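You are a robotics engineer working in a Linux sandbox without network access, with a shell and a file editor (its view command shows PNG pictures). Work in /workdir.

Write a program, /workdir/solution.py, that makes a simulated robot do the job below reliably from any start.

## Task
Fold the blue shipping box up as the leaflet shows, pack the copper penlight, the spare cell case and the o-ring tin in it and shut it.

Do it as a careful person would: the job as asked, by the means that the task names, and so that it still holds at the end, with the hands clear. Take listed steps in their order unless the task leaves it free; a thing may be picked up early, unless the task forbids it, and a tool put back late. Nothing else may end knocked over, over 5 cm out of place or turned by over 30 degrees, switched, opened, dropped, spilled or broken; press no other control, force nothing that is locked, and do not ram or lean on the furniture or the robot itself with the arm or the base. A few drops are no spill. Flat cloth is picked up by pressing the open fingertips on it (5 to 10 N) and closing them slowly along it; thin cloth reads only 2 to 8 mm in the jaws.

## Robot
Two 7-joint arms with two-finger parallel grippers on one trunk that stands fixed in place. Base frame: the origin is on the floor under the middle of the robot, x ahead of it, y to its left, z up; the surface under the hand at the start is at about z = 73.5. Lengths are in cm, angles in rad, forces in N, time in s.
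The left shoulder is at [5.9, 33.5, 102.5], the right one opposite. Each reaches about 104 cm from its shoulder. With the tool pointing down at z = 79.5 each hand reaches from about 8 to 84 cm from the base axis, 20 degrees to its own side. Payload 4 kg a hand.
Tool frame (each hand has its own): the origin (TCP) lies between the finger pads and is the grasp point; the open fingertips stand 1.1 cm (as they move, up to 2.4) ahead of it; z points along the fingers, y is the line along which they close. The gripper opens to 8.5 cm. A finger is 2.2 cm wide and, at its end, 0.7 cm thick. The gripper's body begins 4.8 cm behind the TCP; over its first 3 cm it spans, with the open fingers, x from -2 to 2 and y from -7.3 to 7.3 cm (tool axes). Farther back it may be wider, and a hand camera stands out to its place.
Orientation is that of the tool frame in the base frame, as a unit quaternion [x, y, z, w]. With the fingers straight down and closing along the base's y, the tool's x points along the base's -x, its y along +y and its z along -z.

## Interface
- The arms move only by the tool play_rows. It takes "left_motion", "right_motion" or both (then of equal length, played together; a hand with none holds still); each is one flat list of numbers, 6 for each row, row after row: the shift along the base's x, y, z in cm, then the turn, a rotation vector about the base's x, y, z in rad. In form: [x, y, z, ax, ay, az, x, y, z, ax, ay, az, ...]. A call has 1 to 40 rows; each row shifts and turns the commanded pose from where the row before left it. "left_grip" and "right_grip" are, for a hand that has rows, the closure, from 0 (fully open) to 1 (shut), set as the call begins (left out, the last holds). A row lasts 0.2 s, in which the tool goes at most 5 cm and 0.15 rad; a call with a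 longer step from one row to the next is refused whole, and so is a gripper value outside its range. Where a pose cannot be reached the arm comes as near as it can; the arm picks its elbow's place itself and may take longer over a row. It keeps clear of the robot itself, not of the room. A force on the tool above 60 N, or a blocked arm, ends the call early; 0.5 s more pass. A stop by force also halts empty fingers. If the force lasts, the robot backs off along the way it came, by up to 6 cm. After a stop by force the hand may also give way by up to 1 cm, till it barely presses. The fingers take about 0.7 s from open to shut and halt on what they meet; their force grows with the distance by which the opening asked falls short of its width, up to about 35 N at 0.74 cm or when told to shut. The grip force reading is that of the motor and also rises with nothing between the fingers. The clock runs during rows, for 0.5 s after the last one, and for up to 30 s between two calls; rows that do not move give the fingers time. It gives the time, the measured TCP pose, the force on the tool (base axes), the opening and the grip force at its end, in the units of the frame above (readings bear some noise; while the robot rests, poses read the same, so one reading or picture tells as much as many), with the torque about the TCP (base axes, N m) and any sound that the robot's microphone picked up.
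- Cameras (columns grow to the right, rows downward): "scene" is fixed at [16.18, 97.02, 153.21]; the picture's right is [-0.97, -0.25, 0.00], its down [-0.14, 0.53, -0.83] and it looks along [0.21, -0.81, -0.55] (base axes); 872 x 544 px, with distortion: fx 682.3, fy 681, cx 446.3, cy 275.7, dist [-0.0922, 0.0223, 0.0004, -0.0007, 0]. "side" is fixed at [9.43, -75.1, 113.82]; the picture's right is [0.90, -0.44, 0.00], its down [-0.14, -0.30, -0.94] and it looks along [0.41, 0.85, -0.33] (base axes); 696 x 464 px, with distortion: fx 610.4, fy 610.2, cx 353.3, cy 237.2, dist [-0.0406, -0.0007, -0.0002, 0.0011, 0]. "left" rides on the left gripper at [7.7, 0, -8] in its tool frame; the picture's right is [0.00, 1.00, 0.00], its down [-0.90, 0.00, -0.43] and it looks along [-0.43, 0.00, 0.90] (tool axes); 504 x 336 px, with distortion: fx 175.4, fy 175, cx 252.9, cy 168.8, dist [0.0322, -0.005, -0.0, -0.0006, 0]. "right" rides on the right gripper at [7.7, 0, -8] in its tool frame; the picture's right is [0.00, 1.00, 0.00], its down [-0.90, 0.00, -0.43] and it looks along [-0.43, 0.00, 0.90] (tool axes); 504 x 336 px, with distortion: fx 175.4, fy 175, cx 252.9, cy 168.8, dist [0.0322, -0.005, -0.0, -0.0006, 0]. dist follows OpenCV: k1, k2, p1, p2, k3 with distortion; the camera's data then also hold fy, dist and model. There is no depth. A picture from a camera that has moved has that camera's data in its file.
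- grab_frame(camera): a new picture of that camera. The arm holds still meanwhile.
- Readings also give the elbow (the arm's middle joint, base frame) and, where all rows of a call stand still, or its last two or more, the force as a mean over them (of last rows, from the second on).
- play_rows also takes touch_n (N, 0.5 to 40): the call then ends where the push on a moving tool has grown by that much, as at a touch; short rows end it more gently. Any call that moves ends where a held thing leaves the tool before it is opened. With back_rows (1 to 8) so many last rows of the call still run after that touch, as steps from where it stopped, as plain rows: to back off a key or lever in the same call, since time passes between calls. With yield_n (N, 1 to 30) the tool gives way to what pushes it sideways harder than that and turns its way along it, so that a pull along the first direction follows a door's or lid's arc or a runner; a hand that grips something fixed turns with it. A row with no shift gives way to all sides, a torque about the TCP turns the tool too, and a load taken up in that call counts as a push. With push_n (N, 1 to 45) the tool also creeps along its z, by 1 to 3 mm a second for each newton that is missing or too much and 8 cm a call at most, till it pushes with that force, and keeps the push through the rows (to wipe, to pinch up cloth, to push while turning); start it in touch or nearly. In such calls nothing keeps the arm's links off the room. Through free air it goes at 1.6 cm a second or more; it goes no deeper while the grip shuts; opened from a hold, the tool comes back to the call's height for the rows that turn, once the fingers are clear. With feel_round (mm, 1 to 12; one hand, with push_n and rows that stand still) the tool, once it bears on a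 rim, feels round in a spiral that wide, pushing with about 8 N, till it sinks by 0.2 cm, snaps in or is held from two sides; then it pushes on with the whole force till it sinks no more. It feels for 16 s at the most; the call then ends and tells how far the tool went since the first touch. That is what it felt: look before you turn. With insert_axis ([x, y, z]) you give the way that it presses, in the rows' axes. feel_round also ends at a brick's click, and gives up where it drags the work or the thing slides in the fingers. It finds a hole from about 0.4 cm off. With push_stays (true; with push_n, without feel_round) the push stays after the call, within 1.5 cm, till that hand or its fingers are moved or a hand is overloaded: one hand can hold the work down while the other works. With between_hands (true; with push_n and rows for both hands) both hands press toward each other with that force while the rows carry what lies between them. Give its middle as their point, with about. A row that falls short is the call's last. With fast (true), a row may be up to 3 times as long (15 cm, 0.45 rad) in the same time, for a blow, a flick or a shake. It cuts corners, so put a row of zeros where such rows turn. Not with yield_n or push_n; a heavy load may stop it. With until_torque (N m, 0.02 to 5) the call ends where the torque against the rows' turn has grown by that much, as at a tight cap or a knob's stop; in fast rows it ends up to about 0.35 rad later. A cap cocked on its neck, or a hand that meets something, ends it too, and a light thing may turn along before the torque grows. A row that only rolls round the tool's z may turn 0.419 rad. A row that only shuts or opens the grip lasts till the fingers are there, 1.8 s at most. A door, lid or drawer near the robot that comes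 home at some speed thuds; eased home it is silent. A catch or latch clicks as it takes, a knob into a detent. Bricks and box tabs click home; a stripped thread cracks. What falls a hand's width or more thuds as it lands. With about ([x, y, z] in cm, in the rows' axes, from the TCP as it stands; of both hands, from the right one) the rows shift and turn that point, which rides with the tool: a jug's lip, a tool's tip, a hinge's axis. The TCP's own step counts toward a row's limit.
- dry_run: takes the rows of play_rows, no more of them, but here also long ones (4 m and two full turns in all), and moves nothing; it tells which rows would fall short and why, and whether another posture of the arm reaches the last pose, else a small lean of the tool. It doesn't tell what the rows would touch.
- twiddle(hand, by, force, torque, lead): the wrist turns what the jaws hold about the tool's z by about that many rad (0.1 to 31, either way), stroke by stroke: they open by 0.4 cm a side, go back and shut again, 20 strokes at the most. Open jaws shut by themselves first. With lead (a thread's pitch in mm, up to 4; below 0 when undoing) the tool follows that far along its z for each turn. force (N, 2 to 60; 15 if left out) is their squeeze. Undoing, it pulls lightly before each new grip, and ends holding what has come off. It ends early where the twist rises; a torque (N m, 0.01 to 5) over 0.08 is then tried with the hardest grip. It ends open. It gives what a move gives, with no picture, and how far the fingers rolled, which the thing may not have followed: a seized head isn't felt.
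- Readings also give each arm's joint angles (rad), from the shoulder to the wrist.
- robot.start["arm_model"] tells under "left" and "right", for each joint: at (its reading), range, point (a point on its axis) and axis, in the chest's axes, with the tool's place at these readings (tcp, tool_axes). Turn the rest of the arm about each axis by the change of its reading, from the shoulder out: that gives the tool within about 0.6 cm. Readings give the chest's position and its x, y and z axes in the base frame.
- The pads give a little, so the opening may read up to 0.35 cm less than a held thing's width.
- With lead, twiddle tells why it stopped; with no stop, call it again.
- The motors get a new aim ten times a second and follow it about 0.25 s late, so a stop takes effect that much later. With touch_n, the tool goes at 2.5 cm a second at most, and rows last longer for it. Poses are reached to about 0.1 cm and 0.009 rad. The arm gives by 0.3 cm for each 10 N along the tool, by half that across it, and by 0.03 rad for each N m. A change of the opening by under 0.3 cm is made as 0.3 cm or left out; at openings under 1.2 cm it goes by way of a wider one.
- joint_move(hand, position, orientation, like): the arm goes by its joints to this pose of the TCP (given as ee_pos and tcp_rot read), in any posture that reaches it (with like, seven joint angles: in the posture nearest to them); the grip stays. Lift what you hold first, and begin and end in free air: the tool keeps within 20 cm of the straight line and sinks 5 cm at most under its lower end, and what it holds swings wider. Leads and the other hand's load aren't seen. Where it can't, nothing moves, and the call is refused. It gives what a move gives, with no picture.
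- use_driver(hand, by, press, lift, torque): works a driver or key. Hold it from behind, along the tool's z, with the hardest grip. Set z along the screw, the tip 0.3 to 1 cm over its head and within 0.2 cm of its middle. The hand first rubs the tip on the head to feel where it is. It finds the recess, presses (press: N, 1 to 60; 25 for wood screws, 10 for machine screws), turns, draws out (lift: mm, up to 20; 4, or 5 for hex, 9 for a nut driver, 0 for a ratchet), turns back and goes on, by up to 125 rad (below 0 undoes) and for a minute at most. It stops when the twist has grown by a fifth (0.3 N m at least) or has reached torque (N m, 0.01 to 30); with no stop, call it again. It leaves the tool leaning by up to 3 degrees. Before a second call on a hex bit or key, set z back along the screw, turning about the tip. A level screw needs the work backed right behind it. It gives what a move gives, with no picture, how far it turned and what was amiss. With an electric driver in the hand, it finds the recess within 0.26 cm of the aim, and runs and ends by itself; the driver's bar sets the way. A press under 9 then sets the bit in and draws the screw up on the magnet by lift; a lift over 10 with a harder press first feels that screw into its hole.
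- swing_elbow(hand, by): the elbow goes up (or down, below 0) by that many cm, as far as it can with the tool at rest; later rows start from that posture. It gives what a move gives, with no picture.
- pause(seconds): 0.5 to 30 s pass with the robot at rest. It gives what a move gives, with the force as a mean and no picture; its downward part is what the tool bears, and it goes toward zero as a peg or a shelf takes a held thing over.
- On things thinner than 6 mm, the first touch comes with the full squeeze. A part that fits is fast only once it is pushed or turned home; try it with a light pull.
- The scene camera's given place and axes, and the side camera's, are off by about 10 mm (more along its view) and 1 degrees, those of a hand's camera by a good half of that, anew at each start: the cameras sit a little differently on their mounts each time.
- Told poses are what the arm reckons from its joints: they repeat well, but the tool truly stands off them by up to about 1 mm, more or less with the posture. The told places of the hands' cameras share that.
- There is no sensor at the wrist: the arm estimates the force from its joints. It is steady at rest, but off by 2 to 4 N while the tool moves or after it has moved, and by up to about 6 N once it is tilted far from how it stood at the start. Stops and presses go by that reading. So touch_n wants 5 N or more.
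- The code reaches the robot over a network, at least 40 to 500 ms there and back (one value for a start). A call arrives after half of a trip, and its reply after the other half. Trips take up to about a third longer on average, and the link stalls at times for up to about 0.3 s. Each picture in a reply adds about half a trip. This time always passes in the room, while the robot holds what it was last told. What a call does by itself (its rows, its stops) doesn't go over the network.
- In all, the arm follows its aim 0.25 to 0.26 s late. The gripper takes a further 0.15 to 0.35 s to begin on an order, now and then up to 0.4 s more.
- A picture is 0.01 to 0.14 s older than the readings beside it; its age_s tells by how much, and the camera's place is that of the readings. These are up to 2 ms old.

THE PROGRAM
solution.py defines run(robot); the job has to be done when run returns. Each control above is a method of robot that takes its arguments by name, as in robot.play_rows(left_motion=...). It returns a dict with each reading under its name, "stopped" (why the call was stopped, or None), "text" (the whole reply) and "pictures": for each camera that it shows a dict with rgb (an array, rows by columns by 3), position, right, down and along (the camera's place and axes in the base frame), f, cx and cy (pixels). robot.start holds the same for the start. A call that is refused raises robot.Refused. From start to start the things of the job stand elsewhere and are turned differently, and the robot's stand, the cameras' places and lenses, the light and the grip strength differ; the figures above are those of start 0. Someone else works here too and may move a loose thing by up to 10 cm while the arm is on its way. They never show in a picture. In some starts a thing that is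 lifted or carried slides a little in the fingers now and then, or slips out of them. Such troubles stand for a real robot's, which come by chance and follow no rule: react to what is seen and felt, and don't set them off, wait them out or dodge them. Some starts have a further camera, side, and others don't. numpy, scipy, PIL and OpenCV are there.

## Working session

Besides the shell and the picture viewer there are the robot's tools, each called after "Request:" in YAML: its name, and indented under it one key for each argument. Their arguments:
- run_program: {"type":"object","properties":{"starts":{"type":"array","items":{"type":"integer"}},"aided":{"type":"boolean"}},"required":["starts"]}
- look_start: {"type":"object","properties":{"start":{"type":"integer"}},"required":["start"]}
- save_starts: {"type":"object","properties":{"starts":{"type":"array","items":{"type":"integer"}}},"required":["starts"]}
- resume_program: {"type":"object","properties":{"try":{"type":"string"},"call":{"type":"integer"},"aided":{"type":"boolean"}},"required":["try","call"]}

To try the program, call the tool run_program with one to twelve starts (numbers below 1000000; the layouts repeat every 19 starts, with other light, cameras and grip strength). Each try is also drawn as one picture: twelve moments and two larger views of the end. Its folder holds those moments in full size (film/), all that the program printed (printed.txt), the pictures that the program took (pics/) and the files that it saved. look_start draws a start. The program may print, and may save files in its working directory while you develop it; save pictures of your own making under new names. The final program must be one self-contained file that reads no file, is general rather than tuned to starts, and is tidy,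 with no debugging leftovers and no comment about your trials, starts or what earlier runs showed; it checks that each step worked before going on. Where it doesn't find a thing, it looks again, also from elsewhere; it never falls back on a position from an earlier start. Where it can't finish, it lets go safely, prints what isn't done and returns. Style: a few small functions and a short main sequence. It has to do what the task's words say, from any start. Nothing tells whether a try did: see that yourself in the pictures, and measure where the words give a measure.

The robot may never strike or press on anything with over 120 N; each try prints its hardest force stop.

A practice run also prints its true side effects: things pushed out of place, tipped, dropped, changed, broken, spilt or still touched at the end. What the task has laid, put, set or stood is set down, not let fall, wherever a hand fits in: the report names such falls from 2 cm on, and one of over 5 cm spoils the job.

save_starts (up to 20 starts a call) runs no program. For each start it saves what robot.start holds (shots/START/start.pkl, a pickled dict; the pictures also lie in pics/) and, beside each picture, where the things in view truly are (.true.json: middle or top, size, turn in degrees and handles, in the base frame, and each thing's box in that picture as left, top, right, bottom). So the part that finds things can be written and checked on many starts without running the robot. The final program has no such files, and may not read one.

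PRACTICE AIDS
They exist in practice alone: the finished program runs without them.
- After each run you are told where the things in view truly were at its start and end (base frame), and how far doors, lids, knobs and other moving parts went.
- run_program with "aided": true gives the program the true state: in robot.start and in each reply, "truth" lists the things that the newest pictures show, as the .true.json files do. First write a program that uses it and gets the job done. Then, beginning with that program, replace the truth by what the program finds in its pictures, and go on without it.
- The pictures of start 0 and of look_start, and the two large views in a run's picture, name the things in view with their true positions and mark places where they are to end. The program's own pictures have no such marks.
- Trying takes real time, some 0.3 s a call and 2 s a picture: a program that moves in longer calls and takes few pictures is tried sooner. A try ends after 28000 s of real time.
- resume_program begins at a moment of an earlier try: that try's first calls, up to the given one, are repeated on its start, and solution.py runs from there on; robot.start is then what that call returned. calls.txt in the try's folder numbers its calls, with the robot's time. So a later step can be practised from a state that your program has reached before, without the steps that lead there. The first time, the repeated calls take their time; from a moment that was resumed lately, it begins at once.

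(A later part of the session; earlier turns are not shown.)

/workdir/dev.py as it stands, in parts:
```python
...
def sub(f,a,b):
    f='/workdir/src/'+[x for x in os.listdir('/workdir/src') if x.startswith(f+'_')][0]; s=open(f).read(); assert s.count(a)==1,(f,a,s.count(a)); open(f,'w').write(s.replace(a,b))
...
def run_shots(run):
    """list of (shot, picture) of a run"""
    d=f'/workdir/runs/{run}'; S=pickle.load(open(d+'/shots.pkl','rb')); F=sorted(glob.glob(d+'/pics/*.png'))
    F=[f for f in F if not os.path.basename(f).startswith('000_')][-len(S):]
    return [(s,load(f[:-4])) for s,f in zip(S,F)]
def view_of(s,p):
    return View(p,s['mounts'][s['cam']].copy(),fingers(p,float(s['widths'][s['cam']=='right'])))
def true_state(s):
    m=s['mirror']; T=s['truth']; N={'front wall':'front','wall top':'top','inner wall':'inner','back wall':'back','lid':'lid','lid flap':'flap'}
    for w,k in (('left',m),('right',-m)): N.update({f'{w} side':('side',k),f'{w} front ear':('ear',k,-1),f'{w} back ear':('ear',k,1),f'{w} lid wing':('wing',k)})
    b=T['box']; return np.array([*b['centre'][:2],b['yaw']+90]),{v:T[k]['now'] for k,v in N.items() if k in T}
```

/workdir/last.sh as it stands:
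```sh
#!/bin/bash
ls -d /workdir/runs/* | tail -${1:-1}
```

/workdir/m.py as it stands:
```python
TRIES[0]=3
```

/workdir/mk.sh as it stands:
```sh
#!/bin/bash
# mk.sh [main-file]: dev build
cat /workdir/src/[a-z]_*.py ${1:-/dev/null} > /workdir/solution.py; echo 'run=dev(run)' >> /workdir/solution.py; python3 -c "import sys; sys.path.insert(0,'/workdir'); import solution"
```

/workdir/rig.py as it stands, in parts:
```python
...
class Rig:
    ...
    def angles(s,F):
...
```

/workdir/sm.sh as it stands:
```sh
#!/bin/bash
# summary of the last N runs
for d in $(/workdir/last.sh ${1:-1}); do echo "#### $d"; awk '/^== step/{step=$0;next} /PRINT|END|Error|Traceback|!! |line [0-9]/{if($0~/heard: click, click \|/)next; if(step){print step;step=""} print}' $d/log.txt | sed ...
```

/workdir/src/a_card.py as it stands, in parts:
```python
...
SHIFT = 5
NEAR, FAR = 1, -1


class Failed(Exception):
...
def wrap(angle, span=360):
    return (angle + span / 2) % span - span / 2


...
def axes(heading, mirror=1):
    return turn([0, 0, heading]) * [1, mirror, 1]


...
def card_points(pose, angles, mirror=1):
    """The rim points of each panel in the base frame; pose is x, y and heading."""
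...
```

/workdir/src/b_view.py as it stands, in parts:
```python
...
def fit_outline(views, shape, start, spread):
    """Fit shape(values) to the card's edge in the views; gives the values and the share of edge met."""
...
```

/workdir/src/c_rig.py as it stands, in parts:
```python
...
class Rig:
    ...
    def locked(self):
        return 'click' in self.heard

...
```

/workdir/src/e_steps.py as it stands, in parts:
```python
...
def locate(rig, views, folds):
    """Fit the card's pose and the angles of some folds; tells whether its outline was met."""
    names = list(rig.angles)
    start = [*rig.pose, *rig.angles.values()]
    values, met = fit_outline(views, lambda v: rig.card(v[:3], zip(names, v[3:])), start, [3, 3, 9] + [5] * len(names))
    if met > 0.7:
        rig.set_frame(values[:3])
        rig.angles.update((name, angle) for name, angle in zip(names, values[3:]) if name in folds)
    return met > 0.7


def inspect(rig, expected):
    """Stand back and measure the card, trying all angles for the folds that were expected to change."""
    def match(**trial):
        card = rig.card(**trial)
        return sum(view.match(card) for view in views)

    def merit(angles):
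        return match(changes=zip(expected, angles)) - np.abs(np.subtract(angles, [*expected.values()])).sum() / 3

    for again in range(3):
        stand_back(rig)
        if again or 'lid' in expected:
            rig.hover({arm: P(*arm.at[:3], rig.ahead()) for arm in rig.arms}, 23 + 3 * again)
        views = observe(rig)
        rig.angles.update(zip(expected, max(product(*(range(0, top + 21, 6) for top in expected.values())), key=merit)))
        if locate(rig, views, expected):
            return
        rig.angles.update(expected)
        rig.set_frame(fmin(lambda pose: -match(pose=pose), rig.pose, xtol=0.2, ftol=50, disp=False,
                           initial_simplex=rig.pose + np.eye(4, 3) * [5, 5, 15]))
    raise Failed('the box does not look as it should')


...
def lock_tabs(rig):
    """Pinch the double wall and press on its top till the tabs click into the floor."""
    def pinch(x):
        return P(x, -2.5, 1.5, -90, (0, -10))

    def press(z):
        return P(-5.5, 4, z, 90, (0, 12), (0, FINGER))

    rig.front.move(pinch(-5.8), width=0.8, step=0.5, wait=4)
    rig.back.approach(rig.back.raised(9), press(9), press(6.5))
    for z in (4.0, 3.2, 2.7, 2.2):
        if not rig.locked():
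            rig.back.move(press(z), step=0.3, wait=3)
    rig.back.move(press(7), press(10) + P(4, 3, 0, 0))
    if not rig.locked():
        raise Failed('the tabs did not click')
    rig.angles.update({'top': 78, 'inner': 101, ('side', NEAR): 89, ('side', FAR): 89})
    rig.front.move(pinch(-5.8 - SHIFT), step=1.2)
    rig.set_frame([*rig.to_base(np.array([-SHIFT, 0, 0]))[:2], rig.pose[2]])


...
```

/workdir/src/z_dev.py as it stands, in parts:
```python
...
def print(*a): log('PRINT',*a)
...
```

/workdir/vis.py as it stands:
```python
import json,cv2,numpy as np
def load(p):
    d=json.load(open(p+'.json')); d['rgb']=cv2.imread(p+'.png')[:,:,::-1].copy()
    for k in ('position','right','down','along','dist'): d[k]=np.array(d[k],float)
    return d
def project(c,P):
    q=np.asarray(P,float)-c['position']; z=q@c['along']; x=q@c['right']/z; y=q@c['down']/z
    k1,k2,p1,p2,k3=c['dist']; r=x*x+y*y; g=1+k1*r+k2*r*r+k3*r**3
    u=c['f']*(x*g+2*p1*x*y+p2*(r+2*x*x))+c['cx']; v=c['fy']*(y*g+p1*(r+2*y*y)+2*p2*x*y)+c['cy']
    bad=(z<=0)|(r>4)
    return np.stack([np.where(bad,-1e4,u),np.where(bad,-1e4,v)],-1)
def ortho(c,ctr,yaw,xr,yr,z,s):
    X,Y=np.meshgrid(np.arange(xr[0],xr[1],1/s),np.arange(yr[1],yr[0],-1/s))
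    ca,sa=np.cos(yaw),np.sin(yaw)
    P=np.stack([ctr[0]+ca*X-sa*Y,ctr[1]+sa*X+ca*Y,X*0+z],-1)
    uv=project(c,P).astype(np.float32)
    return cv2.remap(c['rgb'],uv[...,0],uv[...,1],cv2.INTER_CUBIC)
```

View /tmp/m.png

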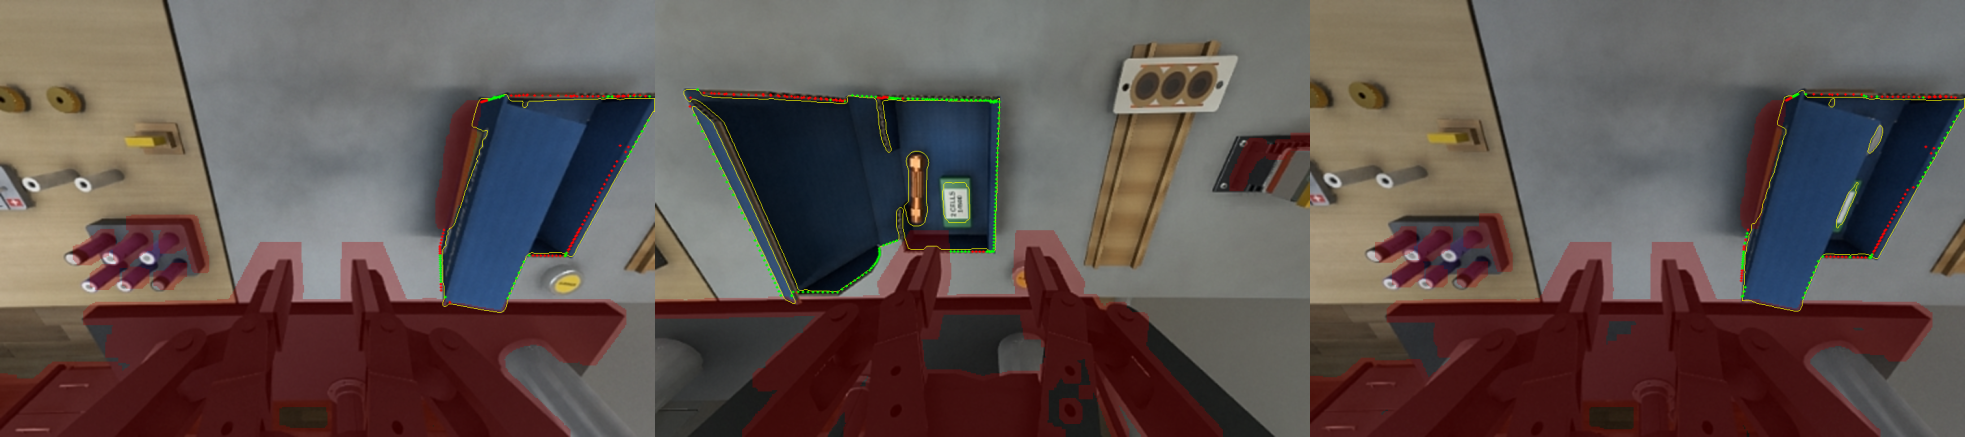

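```bash
cd /workdir && cat > t12.py <<'E'
from dev import *
TR={'front':89.5,'top':79,'inner':100,('side',1):90,('side',-1):90}
TR2={'front':89.5,'top':79,'inner':100}
for run in sys.argv[1:]:
    L=run_shots(run)
    for (s,p),(s2,p2) in zip(L,L[1:]):
        if 'inspect' in s['stack'] and s['cam']=='left' and 'top' in s['angles']:
            V=[view_of(s,p),view_of(s2,p2)]; tp,ta=true_state(s2); line=f"{run[4:]} {s['n']} {len(s['angles'])}"
            A={k:v for k,v in ta.items() if abs(v)>10}; A.update({k:v for k,v in s['angles'].items() if abs(v-ta.get(k,v))<15})
            for fix in ({},TR2,TR):
                names=[k for k in A if k not in fix]
                v,met=fit_outline(V,lambda v:card_points(v[:3],{**fix,**dict(zip(names,v[3:]))},s['mirror']),[*s['pose'],*[A[k] for k in names]],[3,3,9]+[5]*len(names))
                e=(np.r_[tp[:2]-v[:2],0]@axes(v[2],s['mirror']))[:2]
                line+=f' | {e[0]:5.2f} {e[1]:5.2f} {wrap(tp[2]-v[2]):4.1f} m{met:.2f}'
                if 'back' in names: line+=' B%3.0f L%3.0f'%tuple(v[3+names.index(k)]-ta[k] for k in('back','lid'))
            print(line)
E
(python3 t12.py 059_start60 059_start38 > /tmp/a.txt &  python3 t12.py 059_start39 058_start44 > /tmp/b.txt; wait); cat /tmp/a.txt /tmp/b.txt
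```

```text
start60 182 8 |  0.02  0.10 -0.2 m0.89 |  0.06  0.10 -0.2 m0.92 |  0.05 -0.11  0.3 m0.79
start60 194 9 |  0.06  0.27 -1.0 m0.93 | -0.01  0.15 -0.7 m0.91 | -0.01  0.02 -0.2 m0.82
start60 206 10 |  0.07 -0.19  0.9 m0.91 |  0.07 -0.18  0.9 m0.87 |  0.07 -0.19  0.9 m0.75
start60 218 11 | -0.15  0.05  0.3 m0.83 | -0.14  0.05  0.3 m0.84 | -0.14 -0.00  0.4 m0.76
start60 234 12 | -0.56 -0.03 -0.4 m0.57 B  7 L -5 |  0.09 -0.01 -0.4 m0.52 B  0 L  2 |  0.10 -0.16 -0.7 m0.50 B  0 L  1
start60 255 14 | -0.05 -0.13 -0.5 m0.76 B  4 L -6 |  0.08  0.13 -0.5 m0.79 B  2 L -4 |  0.08 -0.16 -0.3 m0.77 B  3 L -5
start60 273 14 |  0.04  0.03 -0.2 m0.69 B  3 L -5 |  0.12  0.18 -0.6 m0.81 B  2 L -3 |  0.12 -0.10 -0.4 m0.79 B  3 L -5
start60 278 14 |  0.37 -0.18 -0.6 m0.91 B  0 L -2 |  0.12 -0.18 -0.5 m0.88 B -1 L  1 |  0.13 -0.20 -0.5 m0.83 B -1 L  1
start60 294 14 |  0.47  0.09 -0.1 m0.70 B -3 L  2 |  0.18  0.06 -0.2 m0.78 B -5 L  7 |  0.17 -0.14  0.0 m0.76 B -5 L  7
start60 311 14 |  0.52 -0.10 -0.0 m0.78 B -2 L  1 |  0.14 -0.07 -0.1 m0.75 B -4 L  5 |  0.14 -0.13 -0.0 m0.79 B -4 L  5
start60 334 14 |  0.22  0.18 -0.1 m0.79 B -3 L -0 |  0.17  0.19 -0.0 m0.84 B -3 L -2 |  0.17  0.20  0.2 m0.81 B -3 L -2
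start38 165 8 | -0.16  0.03  0.2 m0.91 | -0.04  0.02  0.1 m0.94 | -0.06 -0.06 -0.1 m0.84
start38 177 9 | -0.12  0.03 -0.3 m0.95 | -0.13  0.02 -0.3 m0.91 | -0.13  0.11 -0.0 m0.82
start38 189 10 | -0.15 -0.11 -0.4 m0.94 | -0.17 -0.10 -0.4 m0.92 | -0.16 -0.11 -0.4 m0.85
start38 201 11 | -0.15 -0.05 -0.1 m0.99 | -0.15 -0.05 -0.1 m0.98 | -0.14 -0.05 -0.1 m0.96
start38 217 12 | -0.63  0.23 -0.0 m0.77 B 15 L 46 | -0.50 -0.17  0.3 m0.66 B 19 L 44 | -0.05 -0.08  0.3 m0.67 B 13 L 50
start38 235 14 | -0.22 -0.03  0.3 m0.83 B  1 L -1 | -0.02 -0.04  0.3 m0.82 B -4 L  6 | -0.06 -0.20 -0.2 m0.79 B  2 L -3
start38 256 14 | -0.23 -0.06  0.2 m0.88 B  1 L -1 | -0.00 -0.03 -0.0 m0.84 B -0 L -0 | -0.02 -0.23 -0.4 m0.80 B  2 L -4
start38 277 14 | -0.13  0.08  0.1 m0.81 B  1 L -1 |  0.07  0.01  0.0 m0.81 B -2 L  3 |  0.03 -0.25 -0.3 m0.77 B  2 L -4
start38 300 14 |  0.11  0.19 -0.0 m0.87 B -3 L -6 |  0.06  0.03  0.2 m0.93 B -3 L -6 |  0.06  0.14 -0.1 m0.87 B -3 L -6
start39 164 8 |  0.13 -0.00  0.0 m0.91 |  0.20 -0.03  0.1 m0.88 |  0.20 -0.01  0.1 m0.82
start39 176 9 |  0.06 -0.10 -0.3 m0.90 |  0.08 -0.09 -0.4 m0.86 |  0.09 -0.01 -0.6 m0.77
start39 188 10 |  0.11 -0.26  1.0 m0.90 |  0.07 -0.23  1.0 m0.89 |  0.07 -0.31  1.3 m0.79
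start39 200 11 | -0.00 -0.13  0.2 m0.84 |  0.01 -0.14  0.3 m0.84 |  0.01 -0.18  0.4 m0.76
start39 216 12 | -0.45 -0.19 -0.1 m0.39 B  7 L -8 |  0.21 -0.10 -0.5 m0.49 B  1 L -3 |  0.20 -0.18 -0.0 m0.49 B  1 L -2
start39 237 14 |  0.34 -0.04  0.2 m0.81 B  2 L -4 |  0.22 -0.04  0.1 m0.80 B  1 L -2 |  0.22 -0.14  0.4 m0.71 B  1 L -2
start39 255 14 |  0.54 -0.16  0.8 m0.81 B -1 L  1 |  0.31 -0.14  0.6 m0.73 B -3 L  4 |  0.32 -0.24  0.7 m0.62 B -1 L  0
start39 273 14 |  0.50 -0.28  0.7 m0.82 B  0 L -1 |  0.96 -0.11  0.1 m0.71 B -6 L  6 |  0.28 -0.24  0.6 m0.67 B-11 L 16
start39 296 14 |  0.32  0.08  0.7 m0.95 B -3 L -6 |  0.28  0.09  0.7 m0.95 B -2 L -6 |  0.28 -0.06  0.4 m0.93 B -2 L -6
start44 168 8 | -0.09 -0.06  0.0 m0.90 | -0.05 -0.06  0.0 m0.87 | -0.06  0.02  0.2 m0.78
start44 180 9 | -0.13  0.13  0.9 m0.91 | -0.02  0.02  0.7 m0.90 | -0.04  0.14  1.0 m0.79
start44 192 10 | -0.05 -0.18 -0.6 m0.93 |  0.05 -0.08 -0.3 m0.91 |  0.03 -0.19 -0.7 m0.84
start44 204 11 |  0.29 -0.05  0.2 m0.92 |  0.12 -0.06  0.1 m0.94 |  0.12 -0.03  0.2 m0.92
start44 215 12 | -0.08 -0.09  0.1 m0.87 |  0.16 -0.08  0.1 m0.91 |  0.17 -0.19 -0.3 m0.85
start44 233 14 | -0.55  0.11  0.7 m0.75 B 17 L 45 | -0.45  0.09  0.7 m0.62 B 18 L 44 | -0.47 -0.08  0.4 m0.58 B 21 L 42
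start44 250 14 |  0.42 -0.00 -0.0 m0.82 B  7 L-12 |  0.18  0.01  0.0 m0.80 B  4 L -6 |  0.17 -0.12 -0.2 m0.72 B  4 L -6
start44 299 14 |  0.12  0.03  0.3 m0.79 B  3 L -5 |  0.14  0.03  0.3 m0.81 B  3 L -5 |  0.14 -0.12 -0.1 m0.70 B  3 L -5
start44 322 14 |  0.12  0.05 -0.2 m0.81 B  4 L -5 |  0.20  0.05 -0.2 m0.82 B  5 L -7 |  0.19 -0.11 -0.6 m0.75 B  4 L -7
start44 345 14 |  0.17  0.02 -0.1 m0.84 B -3 L  0 |  0.15  0.21 -0.3 m0.92 B -3 L -6 |  0.15  0.18 -0.2 m0.95 B -3 L -6
start44 368 14 |  0.17  0.10 -0.1 m0.86 B -3 L -8 |  0.18 -0.08 -0.1 m0.76 B -3 L -0 |  0.17 -0.04 -0.1 m0.81 B -3 L -1
```

```bash
cd /workdir && python3 - <<'E'
from dev import *
sub('e','''    names = list(rig.angles)
    start = [*rig.pose, *rig.angles.values()]
''','''    rigid = LOCKED_WALL if rig.locked() else {}
    rig.angles.update(rigid)
    names = [name for name in rig.angles if name not in rigid]
    start = [*rig.pose, *map(rig.angles.get, names)]
''')
sub('a','NEAR, FAR = 1, -1\n',"NEAR, FAR = 1, -1\nLOCKED_WALL = {'front': 89.5, 'top': 79, 'inner': 100}\n")
sub('e',"rig.angles.update({'top': 78, 'inner': 101, ('side', NEAR): 89, ('side', FAR): 89})","rig.angles.update({('side', NEAR): 91, ('side', FAR): 91})")
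sub('e',"if again or 'lid' in expected:","if again or 'lid' in rig.angles | expected:")
sub('e',"23 + 3 * again)","26 + 2 * again)")
E
grep -h -B1 -A0 '  err.*BW' runs/059_start{38,39,60}/log.txt | cut -c1-150; ./mk.sh m.py
```

```text
   fit 43.30,8.52,269.69 94,92,84,84,90,91,100,73,79,92,91,79,44,27 met 0.74
   err -0.28,-0.00 0.3 BW 44/89 LID 27/26
--
   fit 43.55,9.21,270.06 96,90,84,84,89,90,100,78,90,92,87,75,84,88 met 0.92
   err 0.11,0.15 -0.1 BW 84/88 LID 88/94
--
   fit 40.45,-6.84,88.99 89,96,84,79,90,91,101,76,85,97,90,83,47,15 met 0.76
   err 0.54,-0.34 1.0 BW 47/90 LID 15/22
--
   fit 41.08,-7.32,89.32 96,90,85,85,90,91,101,78,90,95,89,78,85,88 met 0.91
   err 0.32,0.08 0.7 BW 85/87 LID 88/93
--
   fit 40.56,-20.38,89.45 94,93,83,80,91,91,101,76,87,93,99,66,49,17 met 0.77
   err -0.12,0.06 -0.4 BW 49/90 LID 17/23
--
   fit 40.67,-21.48,88.78 95,90,85,85,90,90,100,77,91,97,93,76,84,89 met 0.93
   err 0.27,0.17 0.2 FLAP 72/86 BW 84/88 LID 89/94
```

Request:
run_program:
  starts: [68,40,42,43]
  aided: true

```text
start 68: the program ran to its end; ended at 742 s after 314 calls; force stops 0; side effects: none; picture: runs/060_start68/film.png
truly, at the start (base frame, cm): blue shipping box middle [46.7, -9.4, 73.6], turned 75.0 degrees; copper penlight middle [42.5, 16.3, 74.5], turned 45.0 degrees; blue shipping box inside top [46.5, -9.4, 73.8], turned 75.0 degrees; spare cell case middle [29.9, -27.8, 74.4], turned 31.0 degrees; o-ring tin middle [44.6, -31.6, 74.4], turned -63.0 degrees; blue shipping box right side middle [49.8, 1.7, 73.6], turned to 0.0 degrees (shut 90.0, open 0.0); blue shipping box right front ear middle [58.2, -0.6, 73.6], turned to -0.0 degrees (shut 90.0, open 0.0); blue shipping box right back ear middle [41.5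, 4.0, 73.6], turned to 0.0 degrees (shut 90.0, open 0.0); yellow fuse middle [50.5, 29.5, 75.6], turned -90.0 degrees; fuse stand middle [50.5, 29.5, 74.2], turned -90.0 degrees; lamp thumb nut middle [46.5, -55.0, 82.3], turned -90.0 degrees; ribbed parts rest middle [45.0, -41.5, 74.1], turned -90.0 degrees; blue shipping box left side middle [43.7, -20.6, 73.6], turned to 0.0 degrees (shut 90.0, open 0.0); blue shipping box left front ear middle [52.1, -22.9, 73.6], turned to -0.0 degrees (shut 90.0, open 0.0); blue shipping box right lid wing middle [33.2, 5.1, 73.6], turned to 0.0 degrees (shut 90.0, open 0.0); burnt board middle [55.5, -41.5, 74.9], turned -90.0 degrees
truly, at the end (base frame, cm): blue shipping box middle [43.2, -16.4, 73.6], turned 2.0 degrees; copper penlight middle [41.5, -12.5, 74.8], turned 85.0 degrees; blue shipping box inside top [43.2, -16.3, 73.8], turned 2.0 degrees; spare cell case middle [39.9, -17.6, 74.7], turned -88.0 degrees; o-ring tin middle [48.2, -16.6, 74.7], turned -137.0 degrees; blue shipping box wall top middle [43.3, -22.3, 78.5], turned to 78.4 degrees (shut 90.0, open 0.0); blue shipping box lid middle [43.2, -15.7, 78.3], turned to 94.3 degrees (shut 90.0, open 0.0); blue shipping box inner wall middle [43.3, -21.9, 76.2], turned to 100.6 degrees (shut 90.0, open 0.0); blue shipping box lid flap middle [43.3, -21.5, 76.1], turned to 85.5 degrees (shut 90.0, open 0.0); blue shipping box front wall middle [43.3, -22.6, 76.1], turned to 89.5 degrees (shut 90.0, open 0.0); blue shipping box left front ear middle [37.1, -22.4, 76.1], turned to 89.6 degrees (shut 90.0, open 0.0); blue shipping box right front ear middle [49.6, -22.1, 76.1], turned to 89.6 degrees (shut 90.0, open 0.0); blue shipping box left lid wing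 middle [34.4, -16.2, 76.5], turned to 89.5 degrees (shut 90.0, open 0.0); blue shipping box right lid wing middle [51.9, -15.7, 76.5], turned to 89.2 degrees (shut 90.0, open 0.0); blue shipping box left side middle [34.0, -16.7, 76.1], turned to 89.8 degrees (shut 90.0, open 0.0); blue shipping box right side middle [52.3, -16.2, 76.1], turned to 90.0 degrees (shut 90.0, open 0.0)
truly, parts that move: blue shipping box right side turns from 90 (shut) to 0 (open) degrees: 0 at the start, 0 to 143 on the way, 90 at the end; blue shipping box right front ear turns from 90 (shut) to 0 (open) degrees: -0 at the start, -19.5 to 158.2 on the way, 89.6 at the end; blue shipping box right back ear turns from 90 (shut) to 0 (open) degrees: 0 at the start, -19.4 to 158.7 on the way, 86.6 at the end; blue shipping box left side turns from 90 (shut) to 0 (open) degrees: 0 at the start, 0 to 142.2 on the way, 89.8 at the end; blue shipping box left front ear turns from 90 (shut) to 0 (open) degrees: -0 at the start, -17.1 to 158.2 on the way, 89.6 at the end; blue shipping box right lid wing turns from 90 (shut) to 0 (open) degrees: 0 at the start, 0 to 158.4 on the way, 89.2 at the end; blue shipping box left back ear turns from 90 (shut) to 0 (open) degrees: 0 at the start, -17 to 159.7 on the way, 90 at the end; blue shipping box back wall turns from 90 (shut) to 0 (open) degrees: -0 at the start, -1.1 to 90.6 on the way, 87.5 at the end

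start 40: the program ran to its end; ended at 739 s after 315 calls; force stops 0; side effects: none; picture: runs/060_start40/film.png
truly, at the start (base frame, cm): blue shipping box middle [45.0, 3.7, 73.6], turned -72.0 degrees; copper penlight middle [53.7, 27.1, 74.5], turned -29.0 degrees; blue shipping box inside top [45.1, 3.8, 73.8], turned -72.0 degrees; spare cell case middle [52.5, -16.0, 74.4], turned -167.0 degrees; o-ring tin middle [31.8, -19.7, 74.4], turned 166.0 degrees; burnt board middle [55.5, -31.5, 74.9], turned -90.0 degrees; ribbed parts rest middle [45.0, -31.5, 74.1], turned -90.0 degrees; lamp thumb nut middle [46.5, -45.0, 82.3], turned -90.0 degrees; blue shipping box left back ear middle [49.5, 17.3, 73.6], turned to 0.0 degrees (shut 90.0, open 0.0); yellow fuse middle [50.5, 39.5, 75.6], turned -90.0 degrees; blue shipping box right side middle [48.6, -7.3, 73.6], turned to 0.0 degrees (shut 90.0, open 0.0); blue shipping box right front ear middle [40.2, -10.0, 73.6], turned to -0.0 degrees (shut 90.0, open 0.0); blue shipping box left lid wing middle [57.8, 18.9, 73.6], turned to 0.0 degrees (shut 90.0, open 0.0); pack cell middle [37.6, 40.8, 77.1], turned -90.0 degrees; blue shipping box left side middle [41.4, 14.7, 73.6], turned to 0.0 degrees (shut 90.0, open 0.0); fuse stand middle [50.5, 39.5, 74.2], turned -90.0 degrees
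truly, at the end (base frame, cm): blue shipping box middle [43.2, -6.5, 73.6], turned 2.0 degrees; copper penlight middle [41.6, -2.8, 74.8], turned 86.0 degrees; blue shipping box inside top [43.2, -6.4, 73.8], turned 2.0 degrees; spare cell case middle [39.7, -7.8, 74.7], turned 91.0 degrees; o-ring tin middle [48.1, -6.7, 74.7], turned 137.0 degrees; blue shipping box wall top middle [43.4, -12.4, 78.5], turned to 78.7 degrees (shut 90.0, open 0.0); blue shipping box lid middle [43.2, -5.8, 78.3], turned to 94.1 degrees (shut 90.0, open 0.0); blue shipping box inner wall middle [43.4, -12.0, 76.2], turned to 100.3 degrees (shut 90.0, open 0.0); blue shipping box lid flap middle [43.4, -11.5, 76.2], turned to 85.6 degrees (shut 90.0, open 0.0); blue shipping box front wall middle [43.4, -12.7, 76.1], turned to 89.5 degrees (shut 90.0, open 0.0); blue shipping box left front ear middle [37.2, -12.5, 76.0], turned to 89.6 degrees (shut 90.0, open 0.0); blue shipping box right front ear middle [49.6, -12.2, 76.0], turned to 89.6 degrees (shut 90.0, open 0.0); blue shipping box left lid wing middle [34.5, -6.3, 76.5], turned to 89.6 degrees (shut 90.0, open 0.0); blue shipping box right lid wing middle [51.9, -5.8, 76.5], turned to 91.3 degrees (shut 90.0, open 0.0); blue shipping box left side middle [34.1, -6.8, 76.1], turned to 90.3 degrees (shut 90.0, open 0.0); blue shipping box right side middle [52.4, -6.2, 76.1], turned to 90.3 degrees (shut 90.0, open 0.0)
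truly, parts that move: blue shipping box left back ear turns from 90 (shut) to 0 (open) degrees: 0 at the start, -19.5 to 159 on the way, 86.7 at the end; blue shipping box right side turns from 90 (shut) to 0 (open) degrees: 0 at the start, 0 to 143.5 on the way, 90.3 at the end; blue shipping box right front ear turns from 90 (shut) to 0 (open) degrees: -0 at the start, -20.6 to 157.7 on the way, 89.6 at the end; blue shipping box left lid wing turns from 90 (shut) to 0 (open) degrees: 0 at the start, 0 to 158.8 on the way, 89.6 at the end; blue shipping box left side turns from 90 (shut) to 0 (open) degrees: 0 at the start, 0 to 143 on the way, 90.3 at the end; blue shipping box left front ear turns from 90 (shut) to 0 (open) degrees: -0 at the start, -19.5 to 159.9 on the way, 89.6 at the end; blue shipping box right back ear turns from 90 (shut) to 0 (open) degrees: 0 at the start, -20.6 to 157.4 on the way, 86.8 at the end; blue shipping box front wall turns from 90 (shut) to 0 (open) degrees: -0 at the start, -0 to 91.6 on the way, 89.5 at the end

start 42: the program ran to its end; ended at 761 s after 329 calls; force stops 0; side effects: none; picture: runs/060_start42/film.png
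truly, at the start (base frame, cm): blue shipping box middle [46.2, 1.9, 73.6], turned -94.0 degrees; copper penlight middle [34.2, 19.3, 74.5], turned -62.0 degrees; blue shipping box inside top [46.4, 1.9, 73.8], turned -94.0 degrees; spare cell case middle [56.2, -22.8, 74.4], turned -79.0 degrees; o-ring tin middle [38.6, -18.1, 74.4], turned 132.0 degrees; yellow fuse middle [50.5, 34.5, 75.6], turned -90.0 degrees; fuse stand middle [50.5, 34.5, 74.2], turned -90.0 degrees; blue shipping box left back ear middle [55.5, 12.8, 73.6], turned to 0.0 degrees (shut 90.0, open 0.0); blue shipping box left side middle [47.0, 13.4, 73.6], turned to 0.0 degrees (shut 90.0, open 0.0); pack cell middle [37.6, 35.8, 77.1], turned -90.0 degrees; spacer sleeve middle [46.0, 41.5, 75.8], turned -90.0 degrees; blue shipping box left lid wing middle [63.8, 11.1, 73.6], turned to 0.0 degrees (shut 90.0, open 0.0); pack cell middle [37.6, 40.0, 77.1], turned -90.0 degrees; blue shipping box left front ear middle [38.3, 14.0, 73.6], turned to -0.0 degrees (shut 90.0, open 0.0); brass thumb nut middle [54.5, 43.0, 74.2], turned -90.0 degrees; pack cell middle [33.4, 35.8, 77.1], turned -90.0 degrees
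truly, at the end (base frame, cm): blue shipping box middle [43.6, 9.5, 73.6], turned -179.0 degrees; copper penlight middle [42.1, 5.7, 74.8], turned -83.0 degrees; blue shipping box inside top [43.6, 9.4, 73.8], turned -179.0 degrees; spare cell case middle [40.0, 10.4, 74.7], turned -86.0 degrees; o-ring tin middle [48.6, 10.0, 74.7], turned 102.0 degrees; blue shipping box wall top middle [43.5, 15.4, 78.5], turned to 79.4 degrees (shut 90.0, open 0.0); blue shipping box lid middle [43.6, 8.8, 78.4], turned to 93.5 degrees (shut 90.0, open 0.0); blue shipping box lid flap middle [43.5, 14.6, 76.3], turned to 86.2 degrees (shut 90.0, open 0.0); blue shipping box inner wall middle [43.5, 15.0, 76.2], turned to 99.6 degrees (shut 90.0, open 0.0); blue shipping box front wall middle [43.5, 15.7, 76.1], turned to 89.5 degrees (shut 90.0, open 0.0); blue shipping box left front ear middle [49.7, 15.5, 76.1], turned to 89.6 degrees (shut 90.0, open 0.0); blue shipping box right front ear middle [37.2, 15.2, 76.1], turned to 89.6 degrees (shut 90.0, open 0.0); blue shipping box left lid wing middle [52.3, 9.3, 76.6], turned to 90.7 degrees (shut 90.0, open 0.0); blue shipping box right lid wing middle [34.9, 8.9, 76.6], turned to 89.2 degrees (shut 90.0, open 0.0); blue shipping box left side middle [52.8, 9.8, 76.1], turned to 89.6 degrees (shut 90.0, open 0.0); blue shipping box right side middle [34.5, 9.3, 76.1], turned to 89.6 degrees (shut 90.0, open 0.0)
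truly, parts that move: blue shipping box left back ear turns from 90 (shut) to 0 (open) degrees: 0 at the start, -18.8 to 157.9 on the way, 86.1 at the end; blue shipping box left side turns from 90 (shut) to 0 (open) degrees: 0 at the start, 0 to 142.8 on the way, 89.6 at the end; blue shipping box left lid wing turns from 90 (shut) to 0 (open) degrees: 0 at the start, 0 to 160.7 on the way, 90.7 at the end; blue shipping box left front ear turns from 90 (shut) to 0 (open) degrees: -0 at the start, -18.9 to 157.2 on the way, 89.6 at the end; blue shipping box front wall turns from 90 (shut) to 0 (open) degrees: -0 at the start, -0.2 to 92.2 on the way, 89.5 at the end; blue shipping box wall top turns from 90 (shut) to 0 (open) degrees: -0 at the start, -0 to 81.7 on the way, 79.4 at the end; blue shipping box inner wall turns from 90 (shut) to 0 (open) degrees: -0 at the start, -0.1 to 136.2 on the way, 99.6 at the end; blue shipping box right back ear turns from 90 (shut) to 0 (open) degrees: 0 at the start, -17.5 to 159.5 on the way, 90 at the end

start 43: the program ran to its end; ended at 769 s after 314 calls; force stops 0; side effects: none; picture: runs/060_start43/film.png
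truly, at the start (base frame, cm): blue shipping box middle [42.8, -4.8, 73.6], turned -75.0 degrees; copper penlight middle [61.4, 18.0, 74.5], turned -121.0 degrees; blue shipping box inside top [43.0, -4.8, 73.8], turned -75.0 degrees; spare cell case middle [61.1, -19.6, 74.4], turned -129.0 degrees; o-ring tin middle [51.7, -23.5, 74.4], turned 76.0 degrees; blue shipping box left back ear middle [48.1, 8.5, 73.6], turned to 0.0 degrees (shut 90.0, open 0.0); blue shipping box left lid wing middle [56.5, 9.6, 73.6], turned to 0.0 degrees (shut 90.0, open 0.0); yellow fuse middle [50.5, 34.5, 75.6], turned -90.0 degrees; fuse stand middle [50.5, 34.5, 74.2], turned -90.0 degrees; blue shipping box left side middle [39.9, 6.4, 73.6], turned to 0.0 degrees (shut 90.0, open 0.0); pack cell middle [37.6, 35.8, 77.1], turned -90.0 degrees; blue shipping box lid middle [58.9, -0.6, 73.6], turned to -0.0 degrees (shut 90.0, open 0.0); blue shipping box back wall middle [51.1, -2.6, 73.6], turned to -0.0 degrees (shut 90.0, open 0.0); spacer sleeve middle [46.0, 41.5, 75.8], turned -90.0 degrees; pack cell middle [33.4, 35.8, 77.1], turned -90.0 degrees; pack cell middle [37.6, 40.0, 77.1], turned -90.0 degrees
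truly, at the end (base frame, cm): blue shipping box middle [43.5, -11.6, 73.6], turned -1.0 degrees; copper penlight middle [42.0, -7.7, 74.8], turned -97.0 degrees; blue shipping box inside top [43.5, -11.4, 73.8], turned -1.0 degrees; spare cell case middle [40.2, -12.7, 74.7], turned -91.0 degrees; o-ring tin middle [48.4, -12.0, 74.7], turned 30.0 degrees; blue shipping box wall top middle [43.4, -17.4, 78.5], turned to 78.1 degrees (shut 90.0, open 0.0); blue shipping box lid middle [43.5, -10.9, 78.3], turned to 94.2 degrees (shut 90.0, open 0.0); blue shipping box inner wall middle [43.4, -17.1, 76.2], turned to 100.9 degrees (shut 90.0, open 0.0); blue shipping box lid flap middle [43.4, -16.6, 76.2], turned to 85.5 degrees (shut 90.0, open 0.0); blue shipping box front wall middle [43.4, -17.8, 76.1], turned to 89.5 degrees (shut 90.0, open 0.0); blue shipping box left front ear middle [37.2, -17.3, 76.0], turned to 89.6 degrees (shut 90.0, open 0.0); blue shipping box right front ear middle [49.6, -17.6, 76.0], turned to 89.6 degrees (shut 90.0, open 0.0); blue shipping box left lid wing middle [34.8, -10.9, 76.5], turned to 89.8 degrees (shut 90.0, open 0.0); blue shipping box right lid wing middle [52.2, -11.3, 76.5], turned to 91.1 degrees (shut 90.0, open 0.0); blue shipping box left side middle [34.4, -11.4, 76.1], turned to 90.1 degrees (shut 90.0, open 0.0); blue shipping box right side middle [52.7, -11.8, 76.1], turned to 90.1 degrees (shut 90.0, open 0.0)
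truly, parts that move: blue shipping box left back ear turns from 90 (shut) to 0 (open) degrees: 0 at the start, -14.5 to 157.6 on the way, 90 at the end; blue shipping box left lid wing turns from 90 (shut) to 0 (open) degrees: 0 at the start, 0 to 159.1 on the way, 89.8 at the end; blue shipping box left side turns from 90 (shut) to 0 (open) degrees: 0 at the start, 0 to 141.5 on the way, 90.1 at the end; blue shipping box lid turns from 90 (shut) to 0 (open) degrees: -0 at the start, -0.1 to 94.2 on the way, 94.2 at the end; blue shipping box back wall turns from 90 (shut) to 0 (open) degrees: -0 at the start, -1.1 to 90.6 on the way, 87.5 at the end; blue shipping box left front ear turns from 90 (shut) to 0 (open) degrees: -0 at the start, -14.5 to 158.7 on the way, 89.6 at the end; blue shipping box right side turns from 90 (shut) to 0 (open) degrees: 0 at the start, 0 to 142 on the way, 90.1 at the end; blue shipping box right front ear turns from 90 (shut) to 0 (open) degrees: -0 at the start, -16.4 to 157.4 on the way, 89.6 at the end
```

```bash
cd /workdir && ./sm.sh 4 200 | head -60; grep -h 'met 0.[0-7]' runs/060_*/log.txt | cut -c1-120
```

```text
#### /workdir/runs/060_start40
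[313] 739s
#### /workdir/runs/060_start42
== step 8 call 153 lock the front wall
[168] 421s raise_front_wall f:-6.41,-2.58,1.76 F -2,-1,4 w4.0 e37 !! stopped: stopped in row 5 (left hand): the held thing left the tool | FW=84 TOP=9 IW=111 fS=85 nS=85
[171] 425s raise_front_wall f:-6.37,-2.56,1.95 F -1,-1,2 w2.3 e30 !! stopped: stopped in row 3 (left hand): the held thing left the tool | FW=90 TOP=12 IW=136
[173] 428s raise_front_wall f:-6.29,-2.58,2.25 F -1,-0,2 w2.0 e23 !! stopped: stopped in row 3 (left hand): the held thing left the tool | box -0.2,-0.1 -0 TOP=18
[327] 761s
#### /workdir/runs/060_start43
== step 8 call 139 lock the front wall
[155] 416s raise_front_wall f:-6.27,-2.58,1.69 F -1,1,5 w3.3 e35 !! stopped: stopped in row 2 (right hand): the held thing left the tool | box -0.0,-0.1 0 FW=86 TOP=9 IW=125 nS=88 fS=88
[157] 418s raise_front_wall (oth 4,2,6) f:-6.34,-2.54,2.03 F 0,-0,4 w2.4 e30 !! stopped: stopped in row 3 (right hand): the held thing left the tool | FW=90 IW=136 fEf=90
[312] 768s
#### /workdir/runs/060_start68
== step 8 call 142 lock the front wall
[157] 407s raise_front_wall f:-6.28,-2.56,1.82 F -1,-0,2 w4.1 e36 !! stopped: stopped in row 5 (right hand): the held thing left the tool | FW=79 IW=111 nS=87 fS=87
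[158] 409s raise_front_wall b:4.44,1.05,0.25 F 0,2,4 e2 f:-6.35,-2.58,1.81 F -1,0,2 w4.1 e36 !! stopped: stopped in row 1 (right hand): the held thing left the tool | box 0.1,0.0 0
[162] 414s raise_front_wall f:-6.27,-2.55,2.05 F -1,1,1 w2.1 e23 !! stopped: stopped in row 3 (right hand): the held thing left the tool | box -0.2,0.0 -1 FW=90 TOP=14 IW=138
[312] 742s
   fit 43.31,-6.28,89.82 92,94,82,83,86,91,93,92,78,44,25 met 0.78
   fit 43.37,-11.22,89.61 92,94,80,80,91,91,95,92,79,44,26 met 0.79
   fit 43.32,-12.02,88.60 91,95,87,80,91,91,94,92,72,44,20 met 0.69
```

View /workdir/runs/060_start42/film.png

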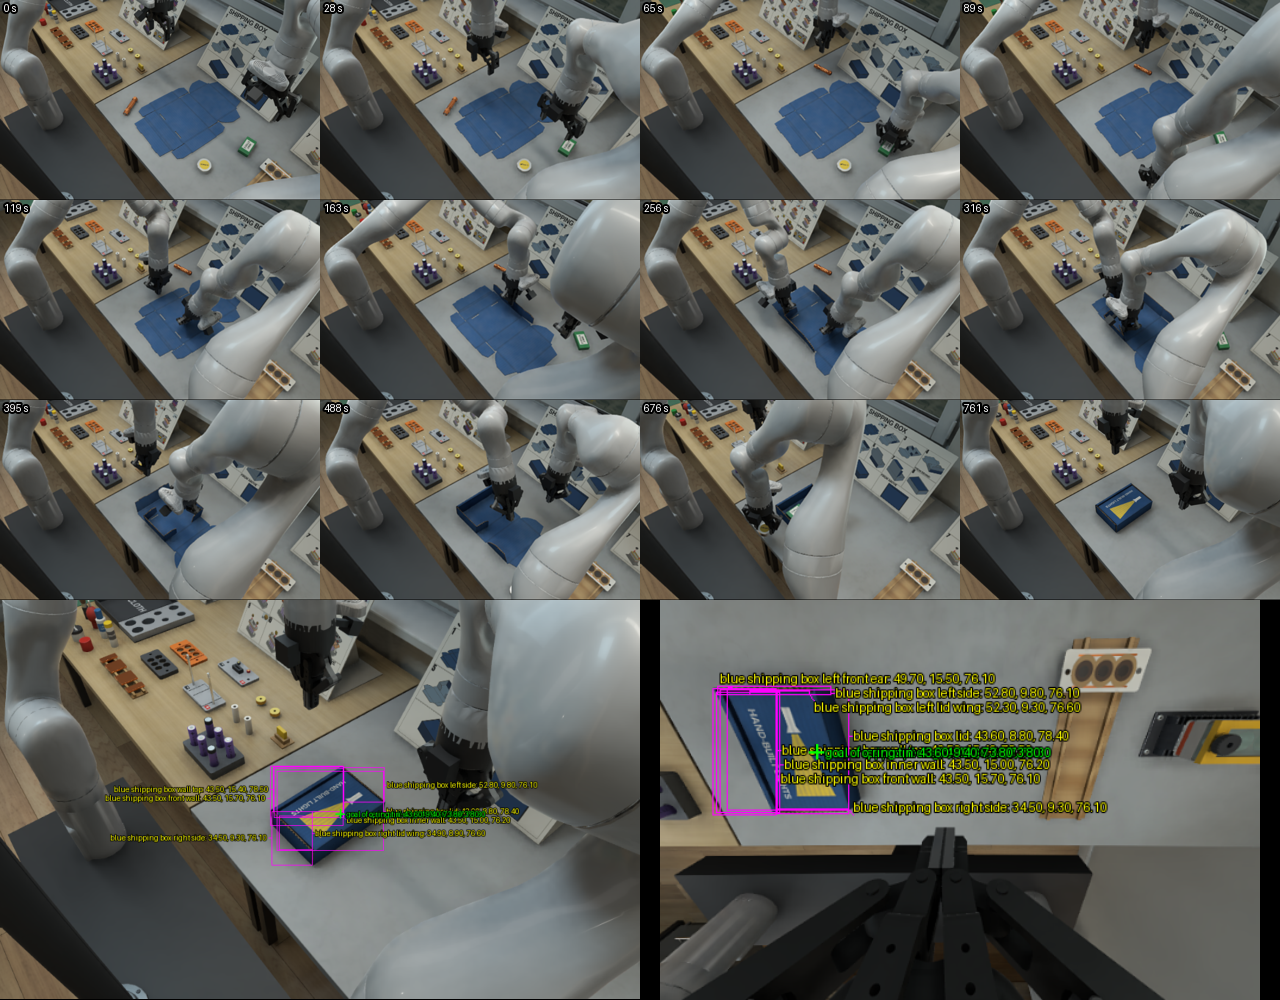

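```bash
cd /workdir && cat > t13.py <<'E'
# jumps of things/box between looks that no carry explains
import sys,pickle,numpy as np
for run in sys.argv[1:]:
    S=pickle.load(open(run+'/shots.pkl','rb'))
    for a,b in zip(S,S[1:]):
        for k in ('copper penlight','spare cell case','o-ring tin','box'):
            if k in a['truth'] and k in b['truth']:
                d=np.linalg.norm(np.subtract(a['truth'][k]['centre'],b['truth'][k]['centre']))
                if d>1.5 and 'carry' not in b['stack']: print(run[5:],a['n'],b['n'],k,round(d,1),b['stack'][-6:-3])
E
python3 t13.py runs/05[89]_* runs/060_* | grep -v "box.*inspect"
```

```text
058_start44 19 28 copper penlight 12.4 ['counted', 'work', 'arrange']
058_start44 31 40 spare cell case 7.2 ['counted', 'work', 'arrange']
058_start44 238 248 copper penlight 30.3 ['attempt', 'counted', 'pack']
058_start44 283 297 spare cell case 40.8 ['attempt', 'counted', 'pack']
058_start44 304 320 o-ring tin 43.7 ['attempt', 'counted', 'pack']
058_start46 18 27 copper penlight 4.1 ['counted', 'work', 'arrange']
058_start46 31 40 spare cell case 5.5 ['counted', 'work', 'arrange']
058_start46 224 236 copper penlight 24.9 ['attempt', 'counted', 'pack']
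058_start46 261 275 spare cell case 36.7 ['attempt', 'counted', 'pack']
058_start46 282 295 o-ring tin 37.0 ['attempt', 'counted', 'pack']
```

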